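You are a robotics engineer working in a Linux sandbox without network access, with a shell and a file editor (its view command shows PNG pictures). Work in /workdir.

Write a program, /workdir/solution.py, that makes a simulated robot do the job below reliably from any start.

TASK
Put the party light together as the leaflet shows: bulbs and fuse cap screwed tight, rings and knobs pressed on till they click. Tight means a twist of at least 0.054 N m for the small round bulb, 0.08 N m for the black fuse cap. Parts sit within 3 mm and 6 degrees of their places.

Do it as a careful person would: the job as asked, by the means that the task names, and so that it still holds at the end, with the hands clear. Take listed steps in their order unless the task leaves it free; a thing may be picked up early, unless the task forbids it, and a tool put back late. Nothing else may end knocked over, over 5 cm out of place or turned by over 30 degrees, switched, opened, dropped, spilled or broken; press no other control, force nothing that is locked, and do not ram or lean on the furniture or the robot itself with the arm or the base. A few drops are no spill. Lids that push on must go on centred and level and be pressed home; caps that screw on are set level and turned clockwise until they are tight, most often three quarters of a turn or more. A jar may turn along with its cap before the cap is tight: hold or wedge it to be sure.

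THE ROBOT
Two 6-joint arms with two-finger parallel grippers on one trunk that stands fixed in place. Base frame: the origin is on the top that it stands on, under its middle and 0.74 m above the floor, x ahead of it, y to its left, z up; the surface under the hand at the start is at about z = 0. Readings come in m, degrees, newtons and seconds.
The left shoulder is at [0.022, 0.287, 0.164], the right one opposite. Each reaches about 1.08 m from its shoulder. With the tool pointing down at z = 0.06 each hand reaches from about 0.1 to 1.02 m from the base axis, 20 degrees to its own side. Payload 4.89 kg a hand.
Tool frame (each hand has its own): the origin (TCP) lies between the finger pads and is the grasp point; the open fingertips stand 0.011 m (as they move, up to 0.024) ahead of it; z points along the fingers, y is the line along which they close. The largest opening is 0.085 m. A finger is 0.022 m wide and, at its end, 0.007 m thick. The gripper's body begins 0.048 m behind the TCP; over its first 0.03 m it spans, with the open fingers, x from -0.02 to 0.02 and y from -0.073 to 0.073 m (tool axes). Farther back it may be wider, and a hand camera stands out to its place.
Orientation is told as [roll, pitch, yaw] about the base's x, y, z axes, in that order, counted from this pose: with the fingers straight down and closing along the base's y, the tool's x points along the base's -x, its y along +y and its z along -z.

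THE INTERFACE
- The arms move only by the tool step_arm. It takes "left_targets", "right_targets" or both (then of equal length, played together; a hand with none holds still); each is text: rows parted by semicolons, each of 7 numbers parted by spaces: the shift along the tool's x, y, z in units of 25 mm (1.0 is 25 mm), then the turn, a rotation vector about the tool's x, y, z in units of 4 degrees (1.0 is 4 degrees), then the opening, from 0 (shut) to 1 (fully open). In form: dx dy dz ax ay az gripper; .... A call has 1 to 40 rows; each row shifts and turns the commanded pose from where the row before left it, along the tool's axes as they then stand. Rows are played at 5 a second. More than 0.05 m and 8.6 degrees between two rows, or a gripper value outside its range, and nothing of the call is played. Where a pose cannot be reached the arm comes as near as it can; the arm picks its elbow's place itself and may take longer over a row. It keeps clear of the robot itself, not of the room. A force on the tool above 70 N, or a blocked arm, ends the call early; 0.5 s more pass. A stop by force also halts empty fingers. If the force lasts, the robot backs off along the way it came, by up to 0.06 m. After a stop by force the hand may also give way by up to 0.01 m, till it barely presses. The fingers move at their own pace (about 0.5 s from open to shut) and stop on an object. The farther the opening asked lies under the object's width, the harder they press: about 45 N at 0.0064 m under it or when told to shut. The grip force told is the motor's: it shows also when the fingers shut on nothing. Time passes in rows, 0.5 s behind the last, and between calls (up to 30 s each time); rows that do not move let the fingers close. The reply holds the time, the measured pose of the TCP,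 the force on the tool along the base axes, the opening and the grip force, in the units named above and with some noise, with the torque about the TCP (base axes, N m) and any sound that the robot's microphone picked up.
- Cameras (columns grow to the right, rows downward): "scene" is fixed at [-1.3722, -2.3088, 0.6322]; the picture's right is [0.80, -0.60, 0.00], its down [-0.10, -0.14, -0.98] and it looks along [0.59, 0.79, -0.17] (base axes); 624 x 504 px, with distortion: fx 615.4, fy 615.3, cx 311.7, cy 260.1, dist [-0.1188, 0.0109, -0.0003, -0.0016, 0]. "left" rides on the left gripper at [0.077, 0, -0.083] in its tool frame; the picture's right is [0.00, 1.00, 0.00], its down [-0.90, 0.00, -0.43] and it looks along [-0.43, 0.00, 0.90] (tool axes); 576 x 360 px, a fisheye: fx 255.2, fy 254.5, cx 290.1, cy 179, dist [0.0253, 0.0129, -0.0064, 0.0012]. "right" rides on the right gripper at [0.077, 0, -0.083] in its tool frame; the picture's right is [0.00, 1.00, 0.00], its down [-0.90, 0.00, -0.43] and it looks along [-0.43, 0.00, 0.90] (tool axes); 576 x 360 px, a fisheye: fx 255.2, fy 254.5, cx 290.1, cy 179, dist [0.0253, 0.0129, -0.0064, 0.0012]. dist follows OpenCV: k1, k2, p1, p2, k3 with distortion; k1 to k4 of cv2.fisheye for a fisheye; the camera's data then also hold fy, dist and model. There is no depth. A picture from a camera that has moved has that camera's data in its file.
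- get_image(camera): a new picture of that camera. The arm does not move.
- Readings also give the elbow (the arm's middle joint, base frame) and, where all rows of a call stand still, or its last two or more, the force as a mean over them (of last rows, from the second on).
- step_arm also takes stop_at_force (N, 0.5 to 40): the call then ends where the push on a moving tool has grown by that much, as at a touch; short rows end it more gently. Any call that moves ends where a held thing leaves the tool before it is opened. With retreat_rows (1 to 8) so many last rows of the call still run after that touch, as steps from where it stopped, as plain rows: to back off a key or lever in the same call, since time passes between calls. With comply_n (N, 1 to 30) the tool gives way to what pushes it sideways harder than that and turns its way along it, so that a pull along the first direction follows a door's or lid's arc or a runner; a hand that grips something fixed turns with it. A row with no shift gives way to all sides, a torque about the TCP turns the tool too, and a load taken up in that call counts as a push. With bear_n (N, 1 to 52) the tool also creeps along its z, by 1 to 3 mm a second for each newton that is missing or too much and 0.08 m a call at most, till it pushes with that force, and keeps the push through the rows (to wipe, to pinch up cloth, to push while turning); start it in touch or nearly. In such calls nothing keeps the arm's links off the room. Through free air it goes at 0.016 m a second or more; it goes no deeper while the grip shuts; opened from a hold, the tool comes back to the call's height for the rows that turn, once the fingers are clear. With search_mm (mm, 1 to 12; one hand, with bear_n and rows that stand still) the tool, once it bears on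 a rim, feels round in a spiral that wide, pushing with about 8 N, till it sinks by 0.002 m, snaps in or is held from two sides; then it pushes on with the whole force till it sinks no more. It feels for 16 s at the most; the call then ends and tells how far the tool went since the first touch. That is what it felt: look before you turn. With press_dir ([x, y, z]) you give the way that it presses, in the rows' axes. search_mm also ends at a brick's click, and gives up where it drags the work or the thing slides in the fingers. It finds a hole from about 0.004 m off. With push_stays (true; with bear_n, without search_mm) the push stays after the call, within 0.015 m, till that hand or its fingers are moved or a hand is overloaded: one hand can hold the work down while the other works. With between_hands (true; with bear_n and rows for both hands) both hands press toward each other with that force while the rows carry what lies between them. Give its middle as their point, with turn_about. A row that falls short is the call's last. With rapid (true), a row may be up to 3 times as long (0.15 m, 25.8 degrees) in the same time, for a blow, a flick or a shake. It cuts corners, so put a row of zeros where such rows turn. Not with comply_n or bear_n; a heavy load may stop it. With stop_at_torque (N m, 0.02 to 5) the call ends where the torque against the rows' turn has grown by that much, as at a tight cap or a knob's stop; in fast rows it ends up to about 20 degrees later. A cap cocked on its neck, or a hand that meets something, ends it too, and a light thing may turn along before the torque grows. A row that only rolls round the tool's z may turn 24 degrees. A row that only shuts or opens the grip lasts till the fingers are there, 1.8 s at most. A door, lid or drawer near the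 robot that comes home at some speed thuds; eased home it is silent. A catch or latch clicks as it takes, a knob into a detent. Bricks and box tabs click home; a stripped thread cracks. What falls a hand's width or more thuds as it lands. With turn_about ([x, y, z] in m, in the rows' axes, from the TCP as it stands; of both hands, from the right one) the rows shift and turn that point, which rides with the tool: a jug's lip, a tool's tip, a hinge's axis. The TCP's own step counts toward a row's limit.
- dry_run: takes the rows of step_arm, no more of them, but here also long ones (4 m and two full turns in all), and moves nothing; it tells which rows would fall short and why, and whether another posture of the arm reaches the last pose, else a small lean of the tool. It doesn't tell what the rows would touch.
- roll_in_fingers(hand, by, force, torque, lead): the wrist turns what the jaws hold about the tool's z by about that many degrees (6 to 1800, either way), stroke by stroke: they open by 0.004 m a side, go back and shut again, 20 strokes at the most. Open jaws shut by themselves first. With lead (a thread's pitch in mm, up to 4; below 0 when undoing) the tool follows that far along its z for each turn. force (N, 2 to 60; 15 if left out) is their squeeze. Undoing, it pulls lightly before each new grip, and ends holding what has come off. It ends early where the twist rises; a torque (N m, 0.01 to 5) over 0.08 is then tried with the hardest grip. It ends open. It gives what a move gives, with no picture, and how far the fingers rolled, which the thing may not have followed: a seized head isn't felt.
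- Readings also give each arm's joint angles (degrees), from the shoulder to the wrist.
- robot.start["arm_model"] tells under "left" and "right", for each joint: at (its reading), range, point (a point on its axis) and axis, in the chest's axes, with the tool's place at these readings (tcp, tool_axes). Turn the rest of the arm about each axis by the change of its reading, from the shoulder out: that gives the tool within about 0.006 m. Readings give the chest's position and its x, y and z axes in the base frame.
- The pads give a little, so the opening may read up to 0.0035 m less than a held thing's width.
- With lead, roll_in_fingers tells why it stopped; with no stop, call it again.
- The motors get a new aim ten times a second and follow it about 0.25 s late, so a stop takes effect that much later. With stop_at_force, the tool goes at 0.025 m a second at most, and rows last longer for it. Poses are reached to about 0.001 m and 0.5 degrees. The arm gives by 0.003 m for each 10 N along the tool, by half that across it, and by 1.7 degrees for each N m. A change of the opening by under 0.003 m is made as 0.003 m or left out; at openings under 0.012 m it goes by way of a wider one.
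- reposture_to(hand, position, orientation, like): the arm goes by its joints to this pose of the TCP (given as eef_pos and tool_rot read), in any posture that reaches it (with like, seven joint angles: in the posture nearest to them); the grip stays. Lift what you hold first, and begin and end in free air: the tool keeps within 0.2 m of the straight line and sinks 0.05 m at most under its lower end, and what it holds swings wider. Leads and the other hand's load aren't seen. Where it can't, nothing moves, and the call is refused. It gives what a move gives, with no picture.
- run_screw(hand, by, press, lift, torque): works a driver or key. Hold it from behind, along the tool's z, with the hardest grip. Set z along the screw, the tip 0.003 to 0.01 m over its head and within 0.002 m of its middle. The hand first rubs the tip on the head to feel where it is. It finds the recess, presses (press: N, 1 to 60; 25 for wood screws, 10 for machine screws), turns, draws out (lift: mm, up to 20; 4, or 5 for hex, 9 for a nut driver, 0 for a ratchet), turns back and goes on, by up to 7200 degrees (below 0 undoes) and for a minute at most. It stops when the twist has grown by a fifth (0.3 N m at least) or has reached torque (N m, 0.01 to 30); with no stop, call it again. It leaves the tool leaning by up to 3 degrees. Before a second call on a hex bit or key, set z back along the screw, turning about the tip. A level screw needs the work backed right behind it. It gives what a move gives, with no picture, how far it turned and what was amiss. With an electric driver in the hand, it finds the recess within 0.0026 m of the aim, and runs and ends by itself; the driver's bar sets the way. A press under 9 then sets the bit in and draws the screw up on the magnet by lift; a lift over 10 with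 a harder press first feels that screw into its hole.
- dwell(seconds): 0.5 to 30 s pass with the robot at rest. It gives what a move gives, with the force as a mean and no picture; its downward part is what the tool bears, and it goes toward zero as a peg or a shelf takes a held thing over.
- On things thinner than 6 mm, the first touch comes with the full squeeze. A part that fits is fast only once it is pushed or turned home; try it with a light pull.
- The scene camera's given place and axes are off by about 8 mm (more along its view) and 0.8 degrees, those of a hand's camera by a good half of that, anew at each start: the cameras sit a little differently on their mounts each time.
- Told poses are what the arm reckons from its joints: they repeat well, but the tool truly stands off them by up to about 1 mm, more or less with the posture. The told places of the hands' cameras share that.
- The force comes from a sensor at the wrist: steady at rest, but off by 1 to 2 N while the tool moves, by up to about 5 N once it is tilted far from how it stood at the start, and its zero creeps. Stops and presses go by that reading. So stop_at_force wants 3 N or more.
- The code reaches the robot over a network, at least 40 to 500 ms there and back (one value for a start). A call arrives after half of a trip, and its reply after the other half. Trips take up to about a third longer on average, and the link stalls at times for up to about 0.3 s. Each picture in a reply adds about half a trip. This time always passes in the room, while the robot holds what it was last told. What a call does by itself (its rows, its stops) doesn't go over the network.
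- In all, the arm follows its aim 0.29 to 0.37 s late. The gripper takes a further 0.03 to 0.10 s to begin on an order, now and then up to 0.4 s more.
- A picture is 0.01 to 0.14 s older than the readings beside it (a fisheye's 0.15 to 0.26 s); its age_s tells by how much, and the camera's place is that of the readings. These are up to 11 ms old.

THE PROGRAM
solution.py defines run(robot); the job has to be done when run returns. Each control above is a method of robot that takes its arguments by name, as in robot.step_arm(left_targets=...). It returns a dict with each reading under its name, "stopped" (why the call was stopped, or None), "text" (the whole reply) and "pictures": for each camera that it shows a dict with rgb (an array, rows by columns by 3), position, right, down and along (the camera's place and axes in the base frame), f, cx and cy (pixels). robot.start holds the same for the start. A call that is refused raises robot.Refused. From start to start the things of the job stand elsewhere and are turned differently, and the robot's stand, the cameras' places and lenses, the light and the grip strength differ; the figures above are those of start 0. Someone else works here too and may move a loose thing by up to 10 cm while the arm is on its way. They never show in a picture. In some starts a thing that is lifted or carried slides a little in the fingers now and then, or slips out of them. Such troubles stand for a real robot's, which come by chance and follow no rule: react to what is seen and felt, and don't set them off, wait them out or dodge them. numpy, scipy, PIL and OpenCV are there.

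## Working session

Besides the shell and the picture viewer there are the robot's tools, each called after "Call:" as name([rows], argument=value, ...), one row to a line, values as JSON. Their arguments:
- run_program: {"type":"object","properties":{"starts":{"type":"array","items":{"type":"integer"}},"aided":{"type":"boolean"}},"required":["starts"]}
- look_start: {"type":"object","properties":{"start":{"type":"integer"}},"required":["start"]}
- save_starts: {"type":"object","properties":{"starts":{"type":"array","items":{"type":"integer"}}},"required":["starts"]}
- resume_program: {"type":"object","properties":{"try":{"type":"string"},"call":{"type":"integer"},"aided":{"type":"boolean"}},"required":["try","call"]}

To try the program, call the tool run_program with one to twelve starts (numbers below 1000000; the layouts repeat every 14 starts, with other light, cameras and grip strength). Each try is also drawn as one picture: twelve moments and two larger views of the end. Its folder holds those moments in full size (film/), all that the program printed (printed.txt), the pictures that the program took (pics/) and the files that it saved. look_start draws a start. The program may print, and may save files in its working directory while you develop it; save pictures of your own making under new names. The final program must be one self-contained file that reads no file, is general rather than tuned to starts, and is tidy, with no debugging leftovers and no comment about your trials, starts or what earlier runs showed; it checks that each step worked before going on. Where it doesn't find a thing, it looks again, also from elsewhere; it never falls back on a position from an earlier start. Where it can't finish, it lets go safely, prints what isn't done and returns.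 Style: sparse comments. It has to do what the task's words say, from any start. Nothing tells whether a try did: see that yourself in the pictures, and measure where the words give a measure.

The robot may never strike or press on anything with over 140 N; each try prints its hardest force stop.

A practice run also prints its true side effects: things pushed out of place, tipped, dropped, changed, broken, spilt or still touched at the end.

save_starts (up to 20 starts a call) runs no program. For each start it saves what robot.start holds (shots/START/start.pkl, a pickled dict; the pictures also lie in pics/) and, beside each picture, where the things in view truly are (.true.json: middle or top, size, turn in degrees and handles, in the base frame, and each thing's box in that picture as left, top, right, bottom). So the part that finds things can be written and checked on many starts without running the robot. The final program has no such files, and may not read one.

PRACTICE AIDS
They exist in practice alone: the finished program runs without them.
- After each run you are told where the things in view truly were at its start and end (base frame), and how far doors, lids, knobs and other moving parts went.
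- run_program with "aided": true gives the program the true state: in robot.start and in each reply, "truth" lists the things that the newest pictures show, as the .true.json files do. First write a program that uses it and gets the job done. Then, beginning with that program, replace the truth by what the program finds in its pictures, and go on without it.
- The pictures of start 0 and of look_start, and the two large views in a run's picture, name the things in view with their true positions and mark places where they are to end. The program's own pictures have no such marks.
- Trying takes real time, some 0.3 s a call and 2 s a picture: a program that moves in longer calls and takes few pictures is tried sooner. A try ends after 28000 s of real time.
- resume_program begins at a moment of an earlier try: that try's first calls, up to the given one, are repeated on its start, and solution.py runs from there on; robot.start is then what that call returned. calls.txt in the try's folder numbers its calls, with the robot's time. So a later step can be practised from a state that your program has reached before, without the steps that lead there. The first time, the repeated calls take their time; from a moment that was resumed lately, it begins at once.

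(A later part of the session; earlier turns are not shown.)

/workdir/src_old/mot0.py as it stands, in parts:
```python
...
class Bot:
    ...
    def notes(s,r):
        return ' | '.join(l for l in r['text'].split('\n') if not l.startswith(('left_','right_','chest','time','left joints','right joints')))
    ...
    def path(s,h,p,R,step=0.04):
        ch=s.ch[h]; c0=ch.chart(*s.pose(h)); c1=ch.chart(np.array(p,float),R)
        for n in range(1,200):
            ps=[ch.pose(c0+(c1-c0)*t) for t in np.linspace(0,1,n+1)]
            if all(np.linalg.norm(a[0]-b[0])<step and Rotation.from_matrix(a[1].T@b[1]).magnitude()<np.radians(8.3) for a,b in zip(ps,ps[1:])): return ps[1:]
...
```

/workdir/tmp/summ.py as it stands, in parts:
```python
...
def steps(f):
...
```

```bash
cd /workdir; awk '/^## 241 /,/^## 249 /' runs/031_start160/log.txt | grep -v '^right\|^chest\|^head' | cut -c1-300
```

```text
## 241 step_arm {'left_targets': '2824;0.00000 0.00000 0.00000 0.00000 0.00000 0.00000 0.22824'}
time: 715.9
left_eef_pos: [0.3242, 0.1053, 0.1223]
left_tool_rot: [0.0, -37.2, -45.2]
left_wrist_force: [0.3, -1.5, -1.8]
left_mean force: [0.51, -1.48, -1.8]
left_torque: [0.09, 0.05, -0.01]
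left_gripper_width: 0.0244
left_grip_force: 25.4
left_joint angles: [22.2, -9.8, 0.0, 155.8, 180.9, 76.3, -18.6]
left_elbow: [-0.01, 0.4411, 0.583]
left joints allow a turn about the tool's z of: [150.0, -190.0]
## 242 step_arm {'left_targets': '2824;0.00000 0.00000 0.00000 0.00000 0.00000 0.00000 0.22824', 'stop_at_force': 3}
time: 718.0
left_eef_pos: [0.324, 0.1055, 0.117]
left_tool_rot: [0.0, -37.2, -45.2]
left_wrist_force: [0.6, -1.6, -1.3]
left_torque: [0.13, 0.1, 0.0]
left_gripper_width: 0.0244
left_grip_force: 25.5
left_joint angles: [22.2, -8.4, 0.0, 156.2, 182.7, 76.3, -18.6]
left_elbow: [0.0001, 0.4372, 0.584]
left joints allow a turn about the tool's z of: [150.0, -190.0]
stopped in row 8 (left hand): the force on the tool changed by as much as was asked; the commanded pose now lies on the row's line, as far along as the tool got
## 243 step_arm {'left_targets': '2824;0.00000 0.00000 0.00000 0.00000 0.00000 0.00000 0.22824', 'bear_n': 3, 'search_mm': 4, 'press_dir': [np.float64(0.6045991148623749), np.float64(-2.7755575615628914e-17), np.float64(0.7965299180241963)]}
time: 730.1
left_eef_pos: [0.3174, 0.1075, 0.1049]
left_tool_rot: [0.2, -39.6, -46.4]
left_wrist_force: [-2.4, -0.6, -7.9]
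left_mean force: [-1.22, -1.13, -0.44]
left_torque: [0.19, 0.16, 0.03]
left_gripper_width: 0.0237
left_grip_force: 20.6
left_joint angles: [21.0, -4.1, 0.0, 159.5, 192.2, 74.3, -20.1]
left_elbow: [0.0291, 0.4239, 0.5881]
left hand out of reach, approached as far as the arm can: row 3 (row 3: the arm would meet the robot's body; short by 0.0 m and 0.0 degrees)
left joints allow a turn about the tool's z of: [150.0, 0.0]
the left tool went since the first touch: [-0.0064, 0.0019, -0.012]
## 244 step_arm {'left_targets': '0.00000 0.00000 0.00000 0.00000 0.00000 0.00000 0.42824'}
time: 731.7
left_eef_pos: [0.3174, 0.1074, 0.1053]
left_tool_rot: [0.2, -39.7, -46.4]
left_wrist_force: [0.4, -1.6, -2.6]
left_mean force: [0.26, -1.64, -2.81]
left_torque: [0.04, -0.01, -0.04]
left_gripper_width: 0.0359
left_grip_force: 0.1
left_joint angles: [21.0, -4.1, 0.0, 159.6, 192.4, 74.3, -20.0]
left_elbow: [0.0291, 0.4239, 0.5881]
left joints allow a turn about the tool's z of: [0.0, 0.0]
## 245 step_arm {'left_targets': '2824;0.00000 0.00000 0.00000 0.00000 0.00000 0.00000 0.42824'}
time: 733.4
left_eef_pos: [0.3186, 0.1071, 0.1512]
left_tool_rot: [0.2, -39.7, -46.4]
left_wrist_force: [0.5, -1.7, -2.7]
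left_mean force: [0.53, -1.64, -2.68]
left_torque: [0.06, 0.04, -0.01]
left_gripper_width: 0.0359
left_grip_force: 0.1
left_joint angles: [21.0, -17.5, 0.0, 155.7, 175.1, 74.3, -20.0]
left_elbow: [-0.062, 0.459, 0.5691]
left joints allow a turn about the tool's z of: [150.0, -190.0]
## 246 get_image {'camera': 'left'}
taken
## 247 step_arm {'left_targets': '0000;0.00000 0.00000 0.00000 0.00000 0.00000 0.00000 1.00000'}
time: 736.6
left_eef_pos: [0.3329, 0.0952, 0.1892]
left_tool_rot: [0.2, -0.2, -44.9]
left_wrist_force: [-0.1, -0.3, -0.2]
left_mean force: [-0.39, -0.41, -0.48]
left_torque: [0.08, 0.03, -0.04]
left_gripper_width: 0.0848
left_grip_force: 0.1
left_joint angles: [31.6, -7.9, 0.0, 121.1, 113.4, 90.1, -13.3]
left_elbow: [0.0061, 0.4451, 0.5852]
left joints allow a turn about the tool's z of: [160.0, -180.0]
## 248 get_image {'camera': 'left'}
taken
## 249 step_arm {'left_targets': '0000;0.00000 0.00000 0.00000 0.00000 0.00000 0.00000 1.00000'}
```

```bash
cd /workdir; cat src/kin.py; grep -h "meet the robot" runs/0[23]*/notes.txt | grep -v ' dry ' | cut -c1-200 | head -20
```

```text
from collections import Counter
from copy import copy
from dataclasses import dataclass, replace
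from functools import cached_property
from itertools import islice, product, tee

import numpy as np
import cv2
from scipy import ndimage
from scipy.optimize import least_squares
from scipy.spatial.transform import Rotation

MM = 0.001
UP = np.array([0.0, 0.0, 1.0])
LEVEL = np.eye(3)[:2]
HANDS = ("left", "right")
TOOL_DOWN = np.diag([-1.0, 1.0, -1.0])
CAMERA = np.array([0.077, 0.0, -0.083])
CAMERA_AXES = np.array([[0.0, -0.903, -0.4297], [1.0, 0.0, 0.0], [0.0, -0.4297, 0.903]])
SPHERE = np.array([[np.cos(2.4 * i) * np.sqrt(1 - z * z), np.sin(2.4 * i) * np.sqrt(1 - z * z), z]
                   for i, z in enumerate(np.linspace(-0.98, 0.98, 60))])
# The trunk's mast as capsules: ends, ends, radii.
MAST = (np.array([[0.0, 0.0, 0.0], [0.01, 0.0, 0.085], [0.012, 0.0, 0.1]]),
        np.array([[0.0, 0.0, 0.025], [-0.08, 0.0, 0.085], [-0.175, 0.0, 0.78]]),
        np.array([0.045, 0.032, 0.024]))


def unit(v):
    v = np.asarray(v, float)
    return v / (np.linalg.norm(v, axis=-1, keepdims=True) + 1e-12)


def heading(deg):
    return np.array([np.cos(np.radians(deg)), np.sin(np.radians(deg)), 0.0])


def azimuth(v):
    return np.degrees(np.arctan2(v[1], v[0]))


def turn(axis, deg):
    return cv2.Rodrigues(np.asarray(axis, float) * np.radians(deg))[0]


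def tool_axes(yaw, pitch=0.0):
    """Fingers down, closing level; a positive pitch lifts the camera's side."""
    return turn(UP, yaw) @ turn([0, 1, 0], pitch) @ TOOL_DOWN


def point(xy, z):
    return np.array([xy[0], xy[1], z])


def tip_reach(width):
    """How far the fingertips stand ahead of the TCP at this opening."""
    return np.sqrt(0.0575**2 - (width / 2 - 0.0057) ** 2) - 0.033


def hand_blocks(width):
    """Convex pieces of the gripper, as corners in the tool frame."""
    y, z = width / 2, tip_reach(width)
    pieces = [(0.012, [(y - 0.0005, z), (y + 0.009, z), (y + 0.014, z - 0.04), (y - 0.0005, z - 0.04)]),
              (0.02, [(y, z - 0.038), (y + 0.014, z - 0.036), (0.03, -0.1), (0.007, -0.085)]),
              (0.014, [(y + 0.005, z - 0.036), (y + 0.029, z - 0.048), (y + 0.03, z - 0.06), (0.05, -0.1), (0.03, -0.1)])]
    blocks = [np.array([[s * half, side * a, b] for s in (-1, 1) for a, b in outline])
              for half, outline in pieces for side in (-1, 1)]
    return blocks + [np.array([[s * 0.03, a, b] for s in (-1, 1) for a in (-0.04, 0.04) for b in (-0.1, -0.064)])]


def joined(*capsules):
    return tuple(np.concatenate([c[i] for c in capsules]) for i in range(3))


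class Chain:
    """Kinematics of one arm. The left arm is the mirror image of the right one."""

    SHOULDER, UPPER, FORE, SIDE, WRIST, TOOL = 0.164, 0.425, 0.392, 0.134, 0.1, 0.242

    def __init__(self, hand, model):
        self.flip = np.array([1.0, -1.0 if hand == "left" else 1.0, 1.0])
        self.base = point(model["point"][0], 0.0)

    def chart(self, p, R):
        """Pose as (swing, reach, height, wrist pitch, wrist yaw, roll)."""
        p, x, z = (p - self.base) * self.flip, R[:, 0] * self.flip, R[:, 2] * self.flip
        w = p - self.TOOL * z
        swing = azimuth(w) - np.degrees(np.arcsin(min(self.SIDE / np.hypot(w[0], w[1]), 1.0)))
        u, v = heading(swing), heading(swing + 90)
        a = unit(np.cross(z, v))
        angles = np.degrees([np.arctan2(-a[2], a @ u), np.arccos(z @ v), np.arctan2(np.cross(-a, x) @ z, -a @ x)])
        return np.array([swing, p @ u, p[2], *angles])

    def frames(self, c):
        u, v = heading(c[0]), heading(c[0] + 90)
        pitch, yaw, roll = np.radians(c[3:])
        a = np.cos(pitch) * u - np.sin(pitch) * UP
        z = np.cos(yaw) * v - np.sin(yaw) * (np.sin(pitch) * u + np.cos(pitch) * UP)
        x = -a * np.cos(roll) - np.cross(z, a) * np.sin(roll)
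        p = c[1] * u + c[2] * UP + (self.SIDE + self.TOOL * np.cos(yaw)) * v
        return u, v, a, x, z, p

    def pose(self, c):
        x, z, p = [q * self.flip for q in self.frames(c)[3:]]
        return self.base + p, np.column_stack([x, np.cross(z, x), z])

    def links(self, c):
        """Capsules (ends, ends, radii) of the arm, and whether its joints can take the pose."""
        u, v, a, _, z, p = self.frames(c)
        w3 = p - self.TOOL * z
        w2 = w3 - self.WRIST * a
        s = self.SHOULDER * UP
        out, rise = w2 @ u, w2[2] - self.SHOULDER
        cos = (out**2 + rise**2 - self.UPPER**2 - self.FORE**2) / (2 * self.UPPER * self.FORE)
        bend = np.arccos(np.clip(cos, -1, 1))
        lean = np.arctan2(out, rise) - np.arctan2(self.FORE * np.sin(bend), self.UPPER + self.FORE * np.cos(bend))
        q = np.array([c[0], np.degrees(lean), np.degrees(bend), np.degrees(lean + bend) - c[3], c[4], c[5]])
        allowed = (q > [-165, -90, 18, -60, 25, -170]).all() and (q < [165, 107, 158, 268, 155, 170]).all()
        e = s + self.UPPER * (np.sin(lean) * u + np.cos(lean) * UP)
        w1 = w2 - 0.127 * v
        parts = [(0.02 * UP, 0.03 * UP, 0.076), (0.06 * UP, s + 0.02 * UP, 0.06), (s, s + 0.158 * v, 0.06),
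                 (s + 0.138 * v, e + 0.138 * v, 0.052), (e + 0.027 * v, e + 0.147 * v, 0.057),
                 (e + 0.007 * v, w1, 0.04), (w1 - 0.02 * v, w2, 0.04), (w2 - 0.012 * a, w3 + 0.01 * a, 0.04),
                 (w3 - 0.02 * z, w3 + 0.06 * z, 0.04)]
        ends = [self.base + np.array([part[i] for part in parts]) * self.flip for i in (0, 1)]
        return (*ends, np.array([part[2] for part in parts])), allowed

   [181 step] left hand out of reach, approached as far as the arm can: row 3 (row 3: the arm would meet the robot's body; short by 0.012 m and 0.0 degrees)
   [182 step] left hand out of reach, approached as far as the arm can: row 1 (row 1: the arm would meet the robot's body; short by 0.019 m and 0.0 degrees)
   [186 step] left hand out of reach, approached as far as the arm can: row 1 (row 1: the arm would meet the robot's body; short by 0.019 m and 0.0 degrees)
   [187 step] left hand out of reach, approached as far as the arm can: row 1 (row 1: the arm would meet the robot's body; short by 0.019 m and 0.0 degrees)
   [188 step] left hand out of reach, approached as far as the arm can: row 1 (row 1: the arm would meet the robot's body; short by 0.019 m and 0.0 degrees)
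   [87 step] right hand out of reach, approached as far as the arm can: row 3 (row 3: the arm would meet the robot's body; short by 0.004 m and 0.0 degrees)
   [88 step] right hand out of reach, approached as far as the arm can: row 1 (row 1: the arm would meet the robot's body; short by 0.02 m and 0.0 degrees)
   [295 step] left hand out of reach, approached as far as the arm can: row 26 (row 26: the arm would meet the robot's body; short by 0.022 m and 6.0 degrees)
   [90 step] right hand out of reach, approached as far as the arm can: row 3 (row 3: the arm would meet the robot's body; short by 0.007 m and 0.0 degrees)
   [91 step] right hand out of reach, approached as far as the arm can: row 1 (row 1: the arm would meet the robot's body; short by 0.016 m and 0.0 degrees)
   [511 step] left hand out of reach, approached as far as the arm can: row 8 (row 8: the arm would meet the robot's body; short by 0.005 m and 0.0 degrees)
   [513 step] left hand out of reach, approached as far as the arm can: row 1 (row 1: the arm would meet the robot's body; short by 0.02 m and 0.0 degrees)
   [571 step] left hand out of reach, approached as far as the arm can: row 8 (row 8: the arm would meet the robot's body; short by 0.004 m and 0.0 degrees)
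   [573 step] left hand out of reach, approached as far as the arm can: row 1 (row 1: the arm would meet the robot's body; short by 0.02 m and 0.0 degrees)
   [587 step] right hand out of reach, approached as far as the arm can: row 2 (row 2: the arm would meet the robot's body; short by 0.005 m and 0.0 degrees)
   [588 step] right hand out of reach, approached as far as the arm can: row 1 (row 1: the arm would meet the robot's body; short by 0.017 m and 0.0 degrees)
   [62 step] right hand out of reach, approached as far as the arm can: row 8 (row 8: the arm would meet the robot's body; short by 0.005 m and 0.0 degrees)
   [64 step] right hand out of reach, approached as far as the arm can: row 1 (row 1: the arm would meet the robot's body; short by 0.022 m and 0.0 degrees)
   [137 step] right hand out of reach, approached as far as the arm can: row 3 (row 3: the arm would meet the robot's body; short by 0.004 m and 0.0 degrees)
   [138 step] right hand out of reach, approached as far as the arm can: row 1 (row 1: the arm would meet the robot's body; short by 0.02 m and 0.0 degrees)
```

```bash
cd /workdir; cat > tmp/downs.py <<'E'
import sys,re,glob,collections
sys.path.insert(0,'tmp')
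from summ import steps
D=collections.defaultdict(list)
for r in sys.argv[1:]:
  for f in sorted(glob.glob(f'/workdir/runs/{r}*/notes.txt')):
    for st in steps(f):
        k=st[0].split()[1]
        s=' '.join(m[1][0]+m[2] for l in st for m in [re.match(r'\s+(down|felt) (\S+)',l)] if m)
        D[k].append(s)
for k,v in D.items():
    print(k,len(v),'plain',sum('f' not in s and s.count('d')==1 for s in v), [s for s in v if 'f' in s or s.count('d')>1])
E
python3 tmp/downs.py 028 031
```

```text
reflector 64 plain 20 ['d11.3 f-0.5', 'd11.4 f-0.2', 'd11.1 f-0.2', 'd12.4 f1.2', 'd14.0 f0.7', 'd12.1 f0.7', 'd12.7 f0.6', 'd10.1 f0.6', 'd12.8 f1.1', 'd14.3 f1.5', 'd9.5 f1.6', 'd11.0 f-0.1', 'd10.6 f-0.4', 'd3.8 f-4.0', 'd12.8 f-0.6', 'd11.4 f-0.8', 'd17.5 f4.3 f4.3 f3.6 d16.8 f3.9 f4.0 f2.2', 'd12.1 f-0.0', 'd11.7 f0.1', 'd11.4 f0.3', 'd11.1 f-0.1', 'd11.3 f0.1', 'd10.9 f0.1', 'd12.0 f-0.1', 'd11.5 f0.2', 'd11.1 f0.1', 'd9.1 f0.0', 'd11.2 f0.1', 'd10.9 f0.1', 'd12.2 f-0.1', 'd11.2 f0.1', 'd12.3 f0.1', 'd11.7 f0.0', 'd12.9 f-0.1', 'd11.3 f0.2', 'd13.0 f0.1', 'd11.1 f-0.2', 'd13.6 f0.2', 'd10.8 f0.4', 'd12.3 f0.1', 'd11.3 f0.0', 'd11.8 f0.0', 'd11.4 f-0.2', 'd14.0 f3.0']
bulb 61 plain 22 ['d3.1 f-0.5', 'd2.4 f-0.5', 'd3.8 f-0.2', 'd3.4 f-0.1', 'd2.2 f1.5', 'd4.5 f0.3', 'd4.7 f0.8', 'd4.4 f0.3', 'd5.0 f0.3', 'd4.4 f0.1', 'd4.5 f0.4', 'd5.8 f1.9 f1.9 f2.7 d5.9 f2.2 f3.6 f2.9 d6.3 f2.8 f2.6 f2.4', 'd2.4 f-0.6', 'd3.6 f-0.3', 'd4.1 f0.0', 'd4.0 f-0.4', 'd4.5 f-0.3', 'd2.2 f-0.3', 'd3.7 f0.2', 'd3.3 f0.3', 'd2.4 f-0.5', 'd4.4 f0.3', 'd4.1 f0.0', 'd3.9 f0.2', 'd3.0 f-0.5', 'd3.0 f-1.2', 'd3.8 f-0.4', 'd3.3 f-0.4', 'd4.2 f-0.1', 'd4.1 f0.1', 'd3.4 f0.6', 'd3.5 f0.8', 'd2.3 f-0.3', 'd3.2 f-0.5', 'd3.4 f0.2', 'd3.3 f-0.3', 'd2.8 f0.2', 'd4.3 f-7.2']
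dome 56 plain 48 ['d13.2 f-0.5', 'd14.9 f1.1', 'd13.5 f-0.4', 'd15.1 f14.8 f14.8 d14.8 f14.9 f14.8 d-0.0', 'd13.2 f0.1', 'd14.0 f0.0', 'd13.7 f0.1', 'd13.9 f0.0']
ring 56 plain 46 ['d29.8 f27.7 f27.3 f26.9 d32.2 f27.9 f24.3 f-0.5', 'd33.8 f1.5', 'd31.9 f-0.4', 'd30.5 f0.4', 'd31.3 f0.0', 'd33.0 f0.1', 'd32.5 f-0.4', 'd32.7 f0.1', 'd-4.3 d-4.2 d-0.1', 'd33.0 f0.1']
fuse 14 plain 7 ['d19.2 f0.2', 'd19.0 f0.7', 'd19.2 f-0.5', 'd19.9 f0.2', 'd19.4 f-0.4', 'd19.9 f-0.4', 'd17.8 f0.0']
cap 14 plain 14 []
knob 28 plain 3 ['d8.1 f-0.5', 'd8.5 f-0.0', 'd9.0 f0.7', 'd8.5 f0.2', 'd9.4 f1.2', 'd8.1 f-0.6', 'd7.9 f-0.3', 'd7.7 f-0.5', 'd8.5 f0.1', 'd8.5 f0.4', 'd8.9 f-0.0', 'd8.3 f-0.1', 'd8.3 f0.0', 'd8.3 f-0.0', 'd8.6 f0.2', 'd8.2 f0.0', 'd8.7 f0.4', 'd7.8 f-0.4', 'd8.8 f-0.3', 'd8.2 f-0.3', 'd7.6 f-0.4', 'd8.4 f-0.1', 'd8.8 f0.2', 'd8.7 f0.2', 'd8.9 f0.5']
```

```bash
cd /workdir; cat > tmp/rolls.py <<'E'
import sys,re,glob,collections
sys.path.insert(0,'tmp')
from summ import steps
D=collections.defaultdict(list)
for f in sorted(glob.glob(f'/workdir/runs/0[123]*/notes.txt')):
    for st in steps(f):
        k=st[0].split()[1]
        R=[(float(m[1]),m[2][:12],float(m[3])) for l in st for m in [re.match(r'\s+rolled (\S+) (.*) z (\S+)',l)] if m and m[1]!='None']
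        if R: D[k].append((sum(r[0] for r in R),R[-1][2],R[-1][1],len(R),f.split('/')[-2]))
for k,v in D.items():
    v.sort(); print(k,len(v)); print(v[:6]); print(v[-6:])
E
python3 tmp/rolls.py; grep -h "press " runs/02[4-9]*/notes.txt runs/03*/notes.txt | grep -v '^   \[' | awk '{print $2,$3,int($5)}' | sort | uniq -c
```

```text
bulb 96
[(0.0, 54.4, 'the jaws are', 4, '021_start114'), (1022.0, 47.0, 'the twist at', 1, '026_start126'), (1025.0, 48.2, 'the twist at', 1, '022_start112'), (1034.0, 46.9, 'the twist at', 1, '022_start113'), (1058.0, 47.9, 'the twist at', 2, '028_start144'), (1058.0, 48.1, 'the twist at', 2, '028_start142')]
[(1118.0, 47.2, 'the twist at', 2, '022_start125'), (1120.0, 47.9, 'the twist at', 2, '028_start141'), (1120.0, 48.3, 'the twist at', 2, '031_start149'), (1136.0, 47.7, 'the twist at', 2, '031_start152'), (1138.0, 46.0, 'the twist at', 2, '022_start119'), (1142.0, 48.2, 'the twist at', 2, '022_start117')]
cap 29
[(1023.0, 45.6, 'the twist at', 1, '031_start147'), (1059.0, 44.1, 'the twist at', 2, '031_start150'), (1059.0, 44.7, 'the twist at', 2, '027_start134'), (1061.0, 44.8, 'the twist at', 2, '022_start113'), (1067.0, 44.4, 'the twist at', 2, '031_start153'), (1068.0, 44.1, 'the twist at', 2, '020_start9')]
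[(1076.0, 44.5, 'the twist at', 1, '026_start130'), (1078.0, 44.3, 'the twist at', 2, '031_start151'), (1081.0, 45.0, 'the twist at', 2, '022_start119'), (1095.0, 44.7, 'the twist at', 1, '030_start143'), (1096.0, 44.8, 'the twist at', 1, '027_start132'), (1137.0, 44.5, 'the twist at', 2, '028_start145')]
      1 30 False 31
      1 30 False 33
      2 30 False 34
      1 30 False 35
     10 30 False 44
      2 30 False 45
      3 30 True 32
     45 30 True 33
     20 30 True 34
      1 30 True 35
      2 30 True 42
     21 30 True 43
      5 30 True 44
      1 42 False 31
      2 42 True 32
      2 42 True 33
     10 42 True 43
      2 42 True 44
      1 52 False 30
```

```bash
cd /workdir; cat src/view.py src/case.py src/parts.py
```

```text
def disc(radius):
    return cv2.getStructuringElement(cv2.MORPH_ELLIPSE, (2 * radius + 1,) * 2)


class View:
    """One picture of a hand camera, with its pose corrected for the measured mount."""

    def __init__(self, picture, tcp, mount, width, capsules):
        self.soft = cv2.GaussianBlur(np.asarray(picture["rgb"], np.float32), (0, 0), 0.7)
        self.focal = np.array([picture["f"], picture["fy"]])
        self.middle = np.array([picture["cx"], picture["cy"]])
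        self.dist = picture["dist"]
        u, _, v = np.linalg.svd(np.column_stack([picture["right"], picture["down"], picture["along"]]))
        self.tcp, self.axes = tcp, u @ v @ CAMERA_AXES.T
        self.width, self.capsules = width, capsules
        self.remount(mount)
        self.mask()
        pixels = self.soft[::4, ::4][self.open[::4, ::4] > 0]
        self.white = np.median(pixels[pixels.sum(1) >= np.percentile(pixels.sum(1), 60)], 0)

    def remount(self, mount):
        self.p = self.tcp + self.axes @ (CAMERA + mount[:3])
        self.R = self.axes @ cv2.Rodrigues(mount[3:])[0] @ CAMERA_AXES

    def mask(self):
        """Marks the pixels that the robot itself doesn't cover."""
        rows, columns = np.indices(self.soft.shape[:2])
        self.open = (np.hypot(columns - self.middle[0], rows - self.middle[1]) < 1.09 * self.focal[0]).astype(np.uint8)
        self.open[[0, -1]] = self.open[:, [0, -1]] = 0
        for corners in hand_blocks(self.width):
            self.cover(self.tcp + corners @ self.axes.T)
        for a, b, r in zip(*self.capsules):
            stops = np.linspace(a, b, 2 + int(np.linalg.norm(b - a) / 0.05))
            balls = [c + (r + 0.004) * SPHERE for c in stops]
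            for pair in zip(balls, balls[1:]):
                self.cover(np.vstack(pair))

    @cached_property
    def bare(self):
        """Marks the wide, even, grey areas: nothing stands between them and the camera."""
        rgb = cv2.GaussianBlur(self.soft / self.white, (0, 0), 0.8).astype(np.float32)
        shade = np.log(rgb.mean(-1) + 0.05)
        slope = np.hypot(cv2.Sobel(shade, -1, 0, 1), cv2.Sobel(shade, -1, 1, 0)) / 8
        even = (slope < 0.018) & (np.ptp(rgb, axis=-1) < 0.12 * rgb.max(-1)) & (rgb.max(-1) > 0.4) & (self.open > 0)
        areas = ndimage.label(cv2.morphologyEx(even.astype(np.uint8), cv2.MORPH_OPEN, disc(4)))[0]
        wide = np.bincount(areas.ravel()) > 2500
        wide[0] = False
        return cv2.dilate(wide[areas].astype(np.uint8), disc(1)) & self.open

    @cached_property
    def grain(self):
        """The picture's edges, thinned and smoothed, with their direction as a doubled angle."""
        shade = np.log(self.soft + 12)
        square = ((cv2.Sobel(shade, -1, 1, 0) + 1j * cv2.Sobel(shade, -1, 0, 1)) ** 2).mean(-1) / 64
        size, angle = np.sqrt(np.abs(square)).astype(np.float32), np.angle(square) / 2
        pixels, step = np.indices(size.shape)[::-1].transpose(1, 2, 0), np.dstack([np.cos(angle), np.sin(angle)])
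        ridge = size >= np.maximum(self.sample(size, pixels + step), self.sample(size, pixels - step))
        weight = 2.5 * ridge * self.open * size**2 / (size**2 + 0.012**2)
        return cv2.GaussianBlur(np.dstack([weight * np.cos(2 * angle), weight * np.sin(2 * angle)]).astype(np.float32), (0, 0), 1.0)

    def support(self, points, tangents, shifts):
        """How well the picture's edges bear out each outline point, for each shift of the outline."""
        x, y = self.across(points, tangents)[1].T
        grain = self.sample(self.grain, self.project(points + shifts[:, None]))
        return grain[..., 0] * (x * x - y * y) + grain[..., 1] * 2 * x * y

    def cover(self, points):
        ahead = points[unit(points - self.p) @ self.R[:, 2] > 0.1]
        if len(ahead) > 2:
            cv2.fillConvexPoly(self.open, cv2.convexHull(self.project(ahead).round().astype(np.int32)), 0)

    def project(self, points):
        q = (points - self.p) @ self.R
        r = np.hypot(q[..., 0], q[..., 1]) + 1e-12
        t = np.minimum(np.arctan2(r, q[..., 2]), 1.55)
        k, t2 = self.dist, t * t
        t = t * (1 + t2 * (k[0] + t2 * (k[1] + t2 * (k[2] + t2 * k[3]))))
        return q[..., :2] * (t / r)[..., None] * self.focal + self.middle

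    def rays(self, pixels):
        m = (pixels - self.middle) / self.focal
        bent = np.linalg.norm(m, axis=-1) + 1e-12
        t, k = bent, self.dist
        for _ in range(8):
            t2 = t * t
            t = bent / (1 + t2 * (k[0] + t2 * (k[1] + t2 * (k[2] + t2 * k[3]))))
        return np.concatenate([m * (np.sin(t) / bent)[..., None], np.cos(t)[..., None]], -1) @ self.R.T

    def at_height(self, pixels, z):
        r = self.rays(np.asarray(pixels, float))
        return self.p + r * ((z - self.p[2]) / np.minimum(r[..., 2], -1e-3))[..., None]

    @staticmethod
    def sample(image, pixels, how=cv2.INTER_LINEAR):
        shape, flat = pixels.shape[:-1], pixels.reshape(-1, 2).astype(np.float32)
        padded = np.resize(flat, (len(flat) // 256 + 1, 256, 2))
        out = cv2.remap(image, padded, None, how, borderMode=cv2.BORDER_CONSTANT)
        return out.reshape(-1, *image.shape[2:])[: len(flat)].reshape(shape + image.shape[2:])

    def sees(self, points):
        return self.sample(self.open, self.project(points), cv2.INTER_NEAREST) > 0

    def colours(self, pixels):
        """White-balanced colours; NaN where the robot is in the way."""
        seen = self.sample(self.open, pixels, cv2.INTER_NEAREST) > 0
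        return np.where(seen[..., None], self.sample(self.soft, pixels) / self.white, np.nan).astype(np.float32)

    def plan_view(self, grid, image=None):
        """The picture laid on a grid of points, and how sharp it is there (0 where hidden)."""
        pixels = self.project(grid).astype(np.float32)
        sight = self.p - grid
        span = np.linalg.norm(sight, axis=-1)
        sharp = (sight[..., 2] / span) ** 2 * np.minimum(0.3 / span, 1.5)
        sharp *= cv2.remap(self.open, pixels, None, cv2.INTER_NEAREST)
        return cv2.remap(self.soft if image is None else image, pixels, None, cv2.INTER_LINEAR), sharp.astype(np.float32)

    def across(self, points, tangents):
        """Pixels of outline points, and the picture's direction to the right of each tangent."""
        pixels = self.project(points)
        t = unit(self.project(points + 1e-4 * tangents) - pixels)
        return pixels, np.stack([-t[..., 1], t[..., 0]], -1)

    def find_edges(self, points, tangents, signs, reach):
        """The colour step next to each outline point: its pixel, normal and weight."""
        pixels, normals = self.across(points, tangents)
        steps = np.arange(-reach - 1.0, reach + 1.01, 0.5)
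        line = pixels[:, None] + steps[None, :, None] * normals[:, None]
        colour = self.sample(self.soft, line, cv2.INTER_CUBIC)
        step = colour[:, 2:] - colour[:, :-2]
        size = np.sqrt((step**2).mean(-1))
        size *= (signs[:, None] * step.sum(-1) >= 0)
        peak = (size[:, 1:-1] >= size[:, :-2]) & (size[:, 1:-1] > size[:, 2:])
        near = np.exp(-0.5 * (steps[2:-2] / (0.7 * reach)) ** 2)
        i = np.argmax(np.sqrt(size[:, 1:-1]) * peak * near, 1) + 1
        n = np.arange(len(i))
        a, b, c = size[n, i - 1], size[n, i], size[n, i + 1]
        shift = steps[i + 1] + 0.25 * np.clip((a - c) / np.minimum(a - 2 * b + c, -1e-6), -1, 1)
        seen = self.sample(self.open, line[:, [0, -1]], cv2.INTER_NEAREST).all(1)
        pixels, along = pixels + shift[:, None] * normals, 0.5 * normals[:, ::-1] * [1, -1]
        askew = ((self.sample(self.soft, pixels + along) - self.sample(self.soft, pixels - along)) ** 2).mean(-1)
        weight = np.clip((b - 1.0) / 5.0, 0, 1) * np.exp(-2 * askew / (b * b + 1e-6)) * peak[n, i - 1] * seen
        return pixels, normals, weight


def fit_outline(views, outline, start, reaches, prior=None):
    """Fits the parameters of outline(view, x) to the pictures' edges; gives them and the share that agrees."""
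    x = np.array(start, float)
    for reach in reaches:
        found = []
        for view in views:
            points, tangents, signs, shown = outline(view, x)
            pixels, normals, weight = view.find_edges(points, tangents, signs, reach)
            found.append((pixels, normals, weight * shown, shown & view.sees(points)))

        def misses(x):
            return [((v.project(outline(v, x)[0]) - f[0]) * f[1]).sum(1) for v, f in zip(views, found)]

        def residuals(x):
            held = (x - start) / prior if prior is not None else []
            return np.concatenate([m * np.sqrt(f[2]) for m, f in zip(misses(x), found)] + [held])

        x = least_squares(residuals, x, loss="cauchy", f_scale=0.15 * reach + 0.1, x_scale=MM, max_nfev=12).x
    leeway = [max(0.8, 0.0007 * v.focal[0] / np.linalg.norm(outline(v, x)[0].mean(0) - v.p)) for v in views]
    agree = sum(((np.abs(m) < most) * f[2] * f[3]).sum() for m, f, most in zip(misses(x), found, leeway))
    return x, agree / max(sum(f[3].sum() for f in found), 20)

COLOURS = ("red", "yellow", "green", "blue")
HUES = {"red": 0.0, "yellow": 47.0, "green": 138.0, "blue": 220.0}
PANEL_Z = 0.058
LAMP_X = dict(zip(COLOURS, (-0.132, -0.044, 0.044, 0.132)))
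LAMP_Y, BAR_Y = 0.028, -0.0105
SHAFTS = ((-0.132, -0.046), (-0.06, -0.046))
HOLDER = (0.132, -0.046)


def level_grid(low, high, cell, z):
    x, y = np.meshgrid(np.arange(low[0], high[0], cell), np.arange(low[1], high[1], cell), indexing="ij")
    return np.stack([x, y, np.full_like(x, z)], -1).astype(np.float32)


def hue_mask(rgb, colour, least=0.35, spread=24):
    hsv = cv2.cvtColor(np.asarray(rgb, np.float32) / 255, cv2.COLOR_RGB2HSV)
    return (np.abs((hsv[..., 0] - HUES[colour] + 180) % 360 - 180) < spread) & (hsv[..., 1] > least) & (hsv[..., 2] > 0.1)


def rectangle(x, y, half_x, half_y, spacing):
    """Points and anticlockwise tangents on a level rectangle, corners left out."""
    points, tangents = [], []
    for out, reach, half in (((0, -1), half_y, half_x), ((1, 0), half_x, half_y),
                             ((0, 1), half_y, half_x), ((-1, 0), half_x, half_y)):
        out, along = np.array([*out, 0.0]), np.array([-out[1], out[0], 0.0])
        for t in np.linspace(-1, 1, 2 + int(2 * half / spacing)) * (half - 0.002):
            points.append(np.array([x, y, 0.0]) + reach * out + t * along)
            tangents.append(along)
    return np.array(points), np.array(tangents)


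def panel_edges():
    shapes = [rectangle(x, BAR_Y, 0.018, 0.0035, 0.003) for x in LAMP_X.values()] + [rectangle(0, 0, 0.174, 0.069, 0.012)]
    signs = [np.full(len(shape[0]), 1.0 if i == 4 else -1.0) for i, shape in enumerate(shapes)]
    return np.vstack([s[0] for s in shapes]), np.vstack([s[1] for s in shapes]), np.concatenate(signs)


PANEL_EDGES = panel_edges()


def on_case(case, x, y, z=0.0):
    """A point of the panel in the base frame; case is (x, y, z, yaw in radians) of the panel's middle."""
    return case[:3] + turn(UP, np.degrees(case[3])) @ [x, y, z]


def panel_outline(view, case):
    points, tangents, signs = PANEL_EDGES
    R = turn(UP, np.degrees(case[3]))
    return case[:3] + points @ R.T, tangents @ R.T, signs, np.ones(len(signs), bool)


def colour_bars(view):
    """The coloured marks of the panel that this picture shows: (colour, pixel)."""
    cell = 0.001
    grid = level_grid(view.p - 0.36, view.p + 0.36, cell, PANEL_Z)
    rgb, sharp = view.plan_view(grid)
    bright = rgb.max(-1)
    ground = cv2.morphologyEx(bright, cv2.MORPH_OPEN, np.ones((15, 15)))
    raised = (bright > 1.3 * ground + 8) & (sharp > 0.2)
    bars = []
    for colour in COLOURS:
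        marks = (hue_mask(rgb, colour, 0.25) & raised).astype(np.uint8)
        for contour in cv2.findContours(marks, cv2.RETR_EXTERNAL, cv2.CHAIN_APPROX_SIMPLE)[0]:
            (column, row), sides, _ = cv2.minAreaRect(contour)
            if 30 < max(sides) < 45 and 3.5 < min(sides) < 12 and cv2.contourArea(contour) > 0.65 * np.prod(sides):
                bars.append((colour, view.project(grid[0, 0] + cell * np.array([row, column, 0]))))
    return bars


def find_case(views):
    """Rough pose of the case from its coloured marks, with the marks that agree; None if it isn't seen."""
    marks = [(view, colour, pixel) for view in views for colour, pixel in colour_bars(view)]
    places = np.array([view.at_height(pixel, PANEL_Z) for view, _, pixel in marks])
    along = np.array([LAMP_X[colour] for _, colour, _ in marks])
    best = None, []
    for i, j in zip(*np.triu_indices(len(marks), 1)):
        if marks[i][0] is not marks[j][0] or along[i] == along[j]:
            continue
        step = (places[j] - places[i]) / (along[j] - along[i])
        if abs(np.linalg.norm(step) - 1) < 0.12:
            R = turn(UP, azimuth(step))
            case = np.append(places[i] - R @ [along[i], BAR_Y, 0], np.radians(azimuth(step)))
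            agree = [m for m, p, x in zip(marks, places, along) if np.linalg.norm(on_case(case, x, BAR_Y) - p) < 0.035]
            if len(agree) > len(best[1]):
                best = case, agree
    return best


def calibrate(views, mount):
    """Measures how the camera sits on its hand, and the case's pose, from pictures of the panel."""
    case, marks = find_case(views)
    if case is None:
        return None
    start = np.concatenate([mount, case])
    prior = np.array([0.01] * 3 + [0.015] * 3 + [1, 1, 0.0001, 1])

    def misses(x):
        for view in views:
            view.remount(x[:6])
        off = [view.project(on_case(x[6:], LAMP_X[colour], BAR_Y)) - pixel for view, colour, pixel in marks]
        return np.concatenate(off + [(x - start) / prior])

    def outline(view, x):
        view.remount(x[:6])
        return panel_outline(view, x[6:])

    x = least_squares(misses, start, loss="soft_l1", x_scale=MM).x
    misses(x)
    for view in views:
        view.mask()
    showing = [view for view in views if any(view is mark[0] for mark in marks)]
    x, agreement = fit_outline(showing, outline, x, (2.5, 1.5), prior)
    for view in views:
        view.remount(x[:6])
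    return x[:6], np.append(point(x[6:8], PANEL_Z), x[9]), agreement



@dataclass(frozen=True)
class Shape:
    """A round part in its own frame, z along its axis: from the underside's middle, a bulb from its globe's."""

    radius: float
    top: float
    wall: tuple  # radius, from, to
    circles: tuple  # radius, height, and the end that it shows from: 1 the top, -1 the underside
    ball: tuple = ()  # radius, half height, middle, lowest height that shows
    tilts: tuple = (0, 90, 180)  # of its axis, in the ways that it can rest on the table

    @property
    def width(self):
        return 2 * self.radius


SHAPES = {
    "reflector": Shape(0.0187, 0.014, (0.0185, 0.002, 0.012),
                       ((0.0188, 0.014, 1), (0.0104, 0.0022, 1), (0.0185, 0.0, -1), (0.0104, 0.0, -1))),
    "bulb": Shape(0.0122, 0.012, (0.0053, -0.027, -0.016), ((0.005, -0.0285, -1),), (0.0122, 0.012, 0.0, -0.007), (77,)),
    "dome": Shape(0.0232, 0.052, (0.0232, 0.012, 0.032), ((0.026, 0.001, -1),), (0.0232, 0.019, 0.033, 0.033), (0, 94)),
    "ring": Shape(0.0296, 0.013, (0.0296, 0.002, 0.011),
                  ((0.0292, 0.013, 1), (0.024, 0.0125, 1), (0.0296, 0.0, -1), (0.0265, 0.0, -1))),
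    "fuse": Shape(0.0031, 0.032, (0.0031, 0.003, 0.031), ((0.0031, 0.032, 1), (0.0031, 0.0, -1)), (), (90,)),
    "cap": Shape(0.0124, 0.023, (0.0124, 0.002, 0.02), ((0.012, 0.0225, 1), (0.0122, 0.0, -1))),
    "knob": Shape(0.0125, 0.0175, (0.0125, 0.002, 0.015), ((0.0124, 0.0173, 1), (0.0125, 0.0, -1))),
}
FUSE_FOOT, BLOCK_TOP = 0.005, 0.0165
AROUND = np.array([heading(a) for a in np.arange(0, 360, 7.5)])


@dataclass(eq=False)
class Part:
    kind: str
    p: np.ndarray
    R: np.ndarray
    colour: str = None
    score: float = 0.0

    @property
    def shape(self):
        return SHAPES[self.kind]

    @property
    def name(self):
        return f"{self.colour} {self.kind}" if self.colour else self.kind

    @property
    def axis(self):
        return self.R[:, 2]

    @property
    def middle(self):
        return self.p if self.kind == "bulb" else self.p + 0.5 * self.shape.top * self.axis

    @property
    def lies(self):
        return abs(self.axis[2]) < 0.7

    @property
    def is_upset(self):
        """Whether it rests otherwise than it was laid out."""
        return self.kind != "bulb" and self.axis[2] < 0.7

    @property
    def in_block(self):
        return self.kind == "fuse" and not self.lies

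    @property
    def height(self):
        return self.middle[2] + (self.shape.radius if self.lies else 0.5 * self.shape.top)

    def seen_from(self, pose):
        """This part in the frame of the tool at that pose."""
        return replace(self, p=(self.p - pose[0]) @ pose[1], R=pose[1].T @ self.R)

    def carried(self, pose):
        """Where this part, given in the tool frame, is with the tool at that pose."""
        return replace(self, p=pose[0] + pose[1] @ self.p, R=pose[1] @ self.R)

    def turned(self, degrees, shift=0.0, axis=UP):
        R = turn(axis, degrees)
        return replace(self, p=self.middle + shift + R @ (self.p - self.middle), R=R @ self.R)

    def balls(self):
        if self.kind == "bulb":
            return np.array([[*self.p, 0.0125], [*(self.p - 0.022 * self.axis), 0.008]])
        out = max(0.5 * self.shape.top - self.shape.radius, 0.0)
        return np.array([[*(self.middle + along * self.axis), self.shape.radius] for along in (-out, out)])

    def overlaps(self, other):
        return any(np.linalg.norm((a - b)[:2]) < 0.85 * (a[3] + b[3]) for a in self.balls() for b in other.balls())

    def outline(self, eye):
        """Points and tangents of the edges seen from eye, and which of them show."""
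        shape, c = self.shape, (eye - self.p) @ self.R
        along = np.cross(UP, AROUND)
        pieces = []
        for r, z, end in shape.circles:
            ring, shown = r * AROUND + z * UP, np.full(len(AROUND), (c[2] - z) * end > 0)
            if r > 0.92 * shape.wall[0]:
                shown |= AROUND @ c > r + 0.02
            else:
                mouth = ring + (c - ring) * ((end > 0) * shape.top - z) / (c[2] - z)
                shown &= np.hypot(mouth[:, 0], mouth[:, 1]) < 0.95 * shape.radius
            every = 1 if r > 0.01 else 2
            pieces.append((ring[::every], along[::every], shown[::every]))
        r, low, high = shape.wall
        off, n = max(np.hypot(c[0], c[1]), r), int((high - low) / 0.002) + 2
        for side in (-1, 1):
            line = r * heading(azimuth(c) + side * np.degrees(np.arccos(r / off))) + np.outer(np.linspace(low, high, n), UP)
            pieces.append((line, np.tile(side * UP, (n, 1)), np.full(n, off > 0.3 * abs(c[2]) + r)))
        if shape.ball:
            r, half, z, lowest = shape.ball
            size = np.array([r, r, half])
            d = (c - z * UP) / size
            u = unit(np.cross(d, [0.0, 1.0, 0.01]))
            basis = np.array([u, np.cross(unit(d), u), unit(d)])
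            limb = (np.sqrt(1 - 1 / (d @ d)) * AROUND @ basis + d / (d @ d)) * size + z * UP
            pieces.append((limb, unit(along @ basis * size), limb[:, 2] > lowest))
        points, tangents, shown = (np.concatenate(column) for column in zip(*pieces))
        return self.p + points @ self.R.T, tangents @ self.R.T, shown

    def swept(self, views, reach, step=MM, plane=LEVEL):
        """This part, shifted within reach to where the pictures' edges bear it out best, and the evidence for it."""
        shifts = level_grid([-reach] * 2, [reach + step / 2] * 2, step, 0.0).reshape(-1, 3)[:, :2] @ plane
        evidence = np.zeros(len(shifts))
        for view in views:
            points, tangents, shown = self.outline(view.p)
            shown &= view.sees(points)
            if shown.any():
                evidence += (view.support(points[shown], tangents[shown], shifts) - 0.25).sum(1)
        return replace(self, p=self.p + shifts[np.argmax(evidence)]), evidence.max()

    def fitted(self, views, reaches=(3, 2)):
        """This part, shifted and turned on the table till its outline matches the pictures."""
        def moved(x):
            return self.turned(np.degrees(x[2]) * self.lies, point(x, 0.0))

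        def outline(view, x):
            points, tangents, shown = moved(x).outline(view.p)
            return points, tangents, np.zeros(len(shown)), shown

        x, score = fit_outline(views, outline, np.zeros(3), reaches, np.array([0.01, 0.01, 0.05]))
        return replace(moved(x), score=score)


def resting(kind, xy, tilt=0.0, toward=0.0, colour=None):
    """A part on the table with its middle at xy and its axis tilted toward that azimuth."""
    shape, R = SHAPES[kind], turn(UP, toward) @ turn([0, 1, 0], tilt)
    part = Part(kind, np.zeros(3), R, colour)
    height = shape.radius + 0.001 * (kind == "dome") if part.lies else 0.5 * shape.top
    return replace(part, p=point(xy, height) - part.middle)


def lying_bulb(xy, toward):
    """A bulb with its globe at xy, its thread pointing along the azimuth toward."""
    return resting("bulb", xy, SHAPES["bulb"].tilts[0], toward + 180)
```

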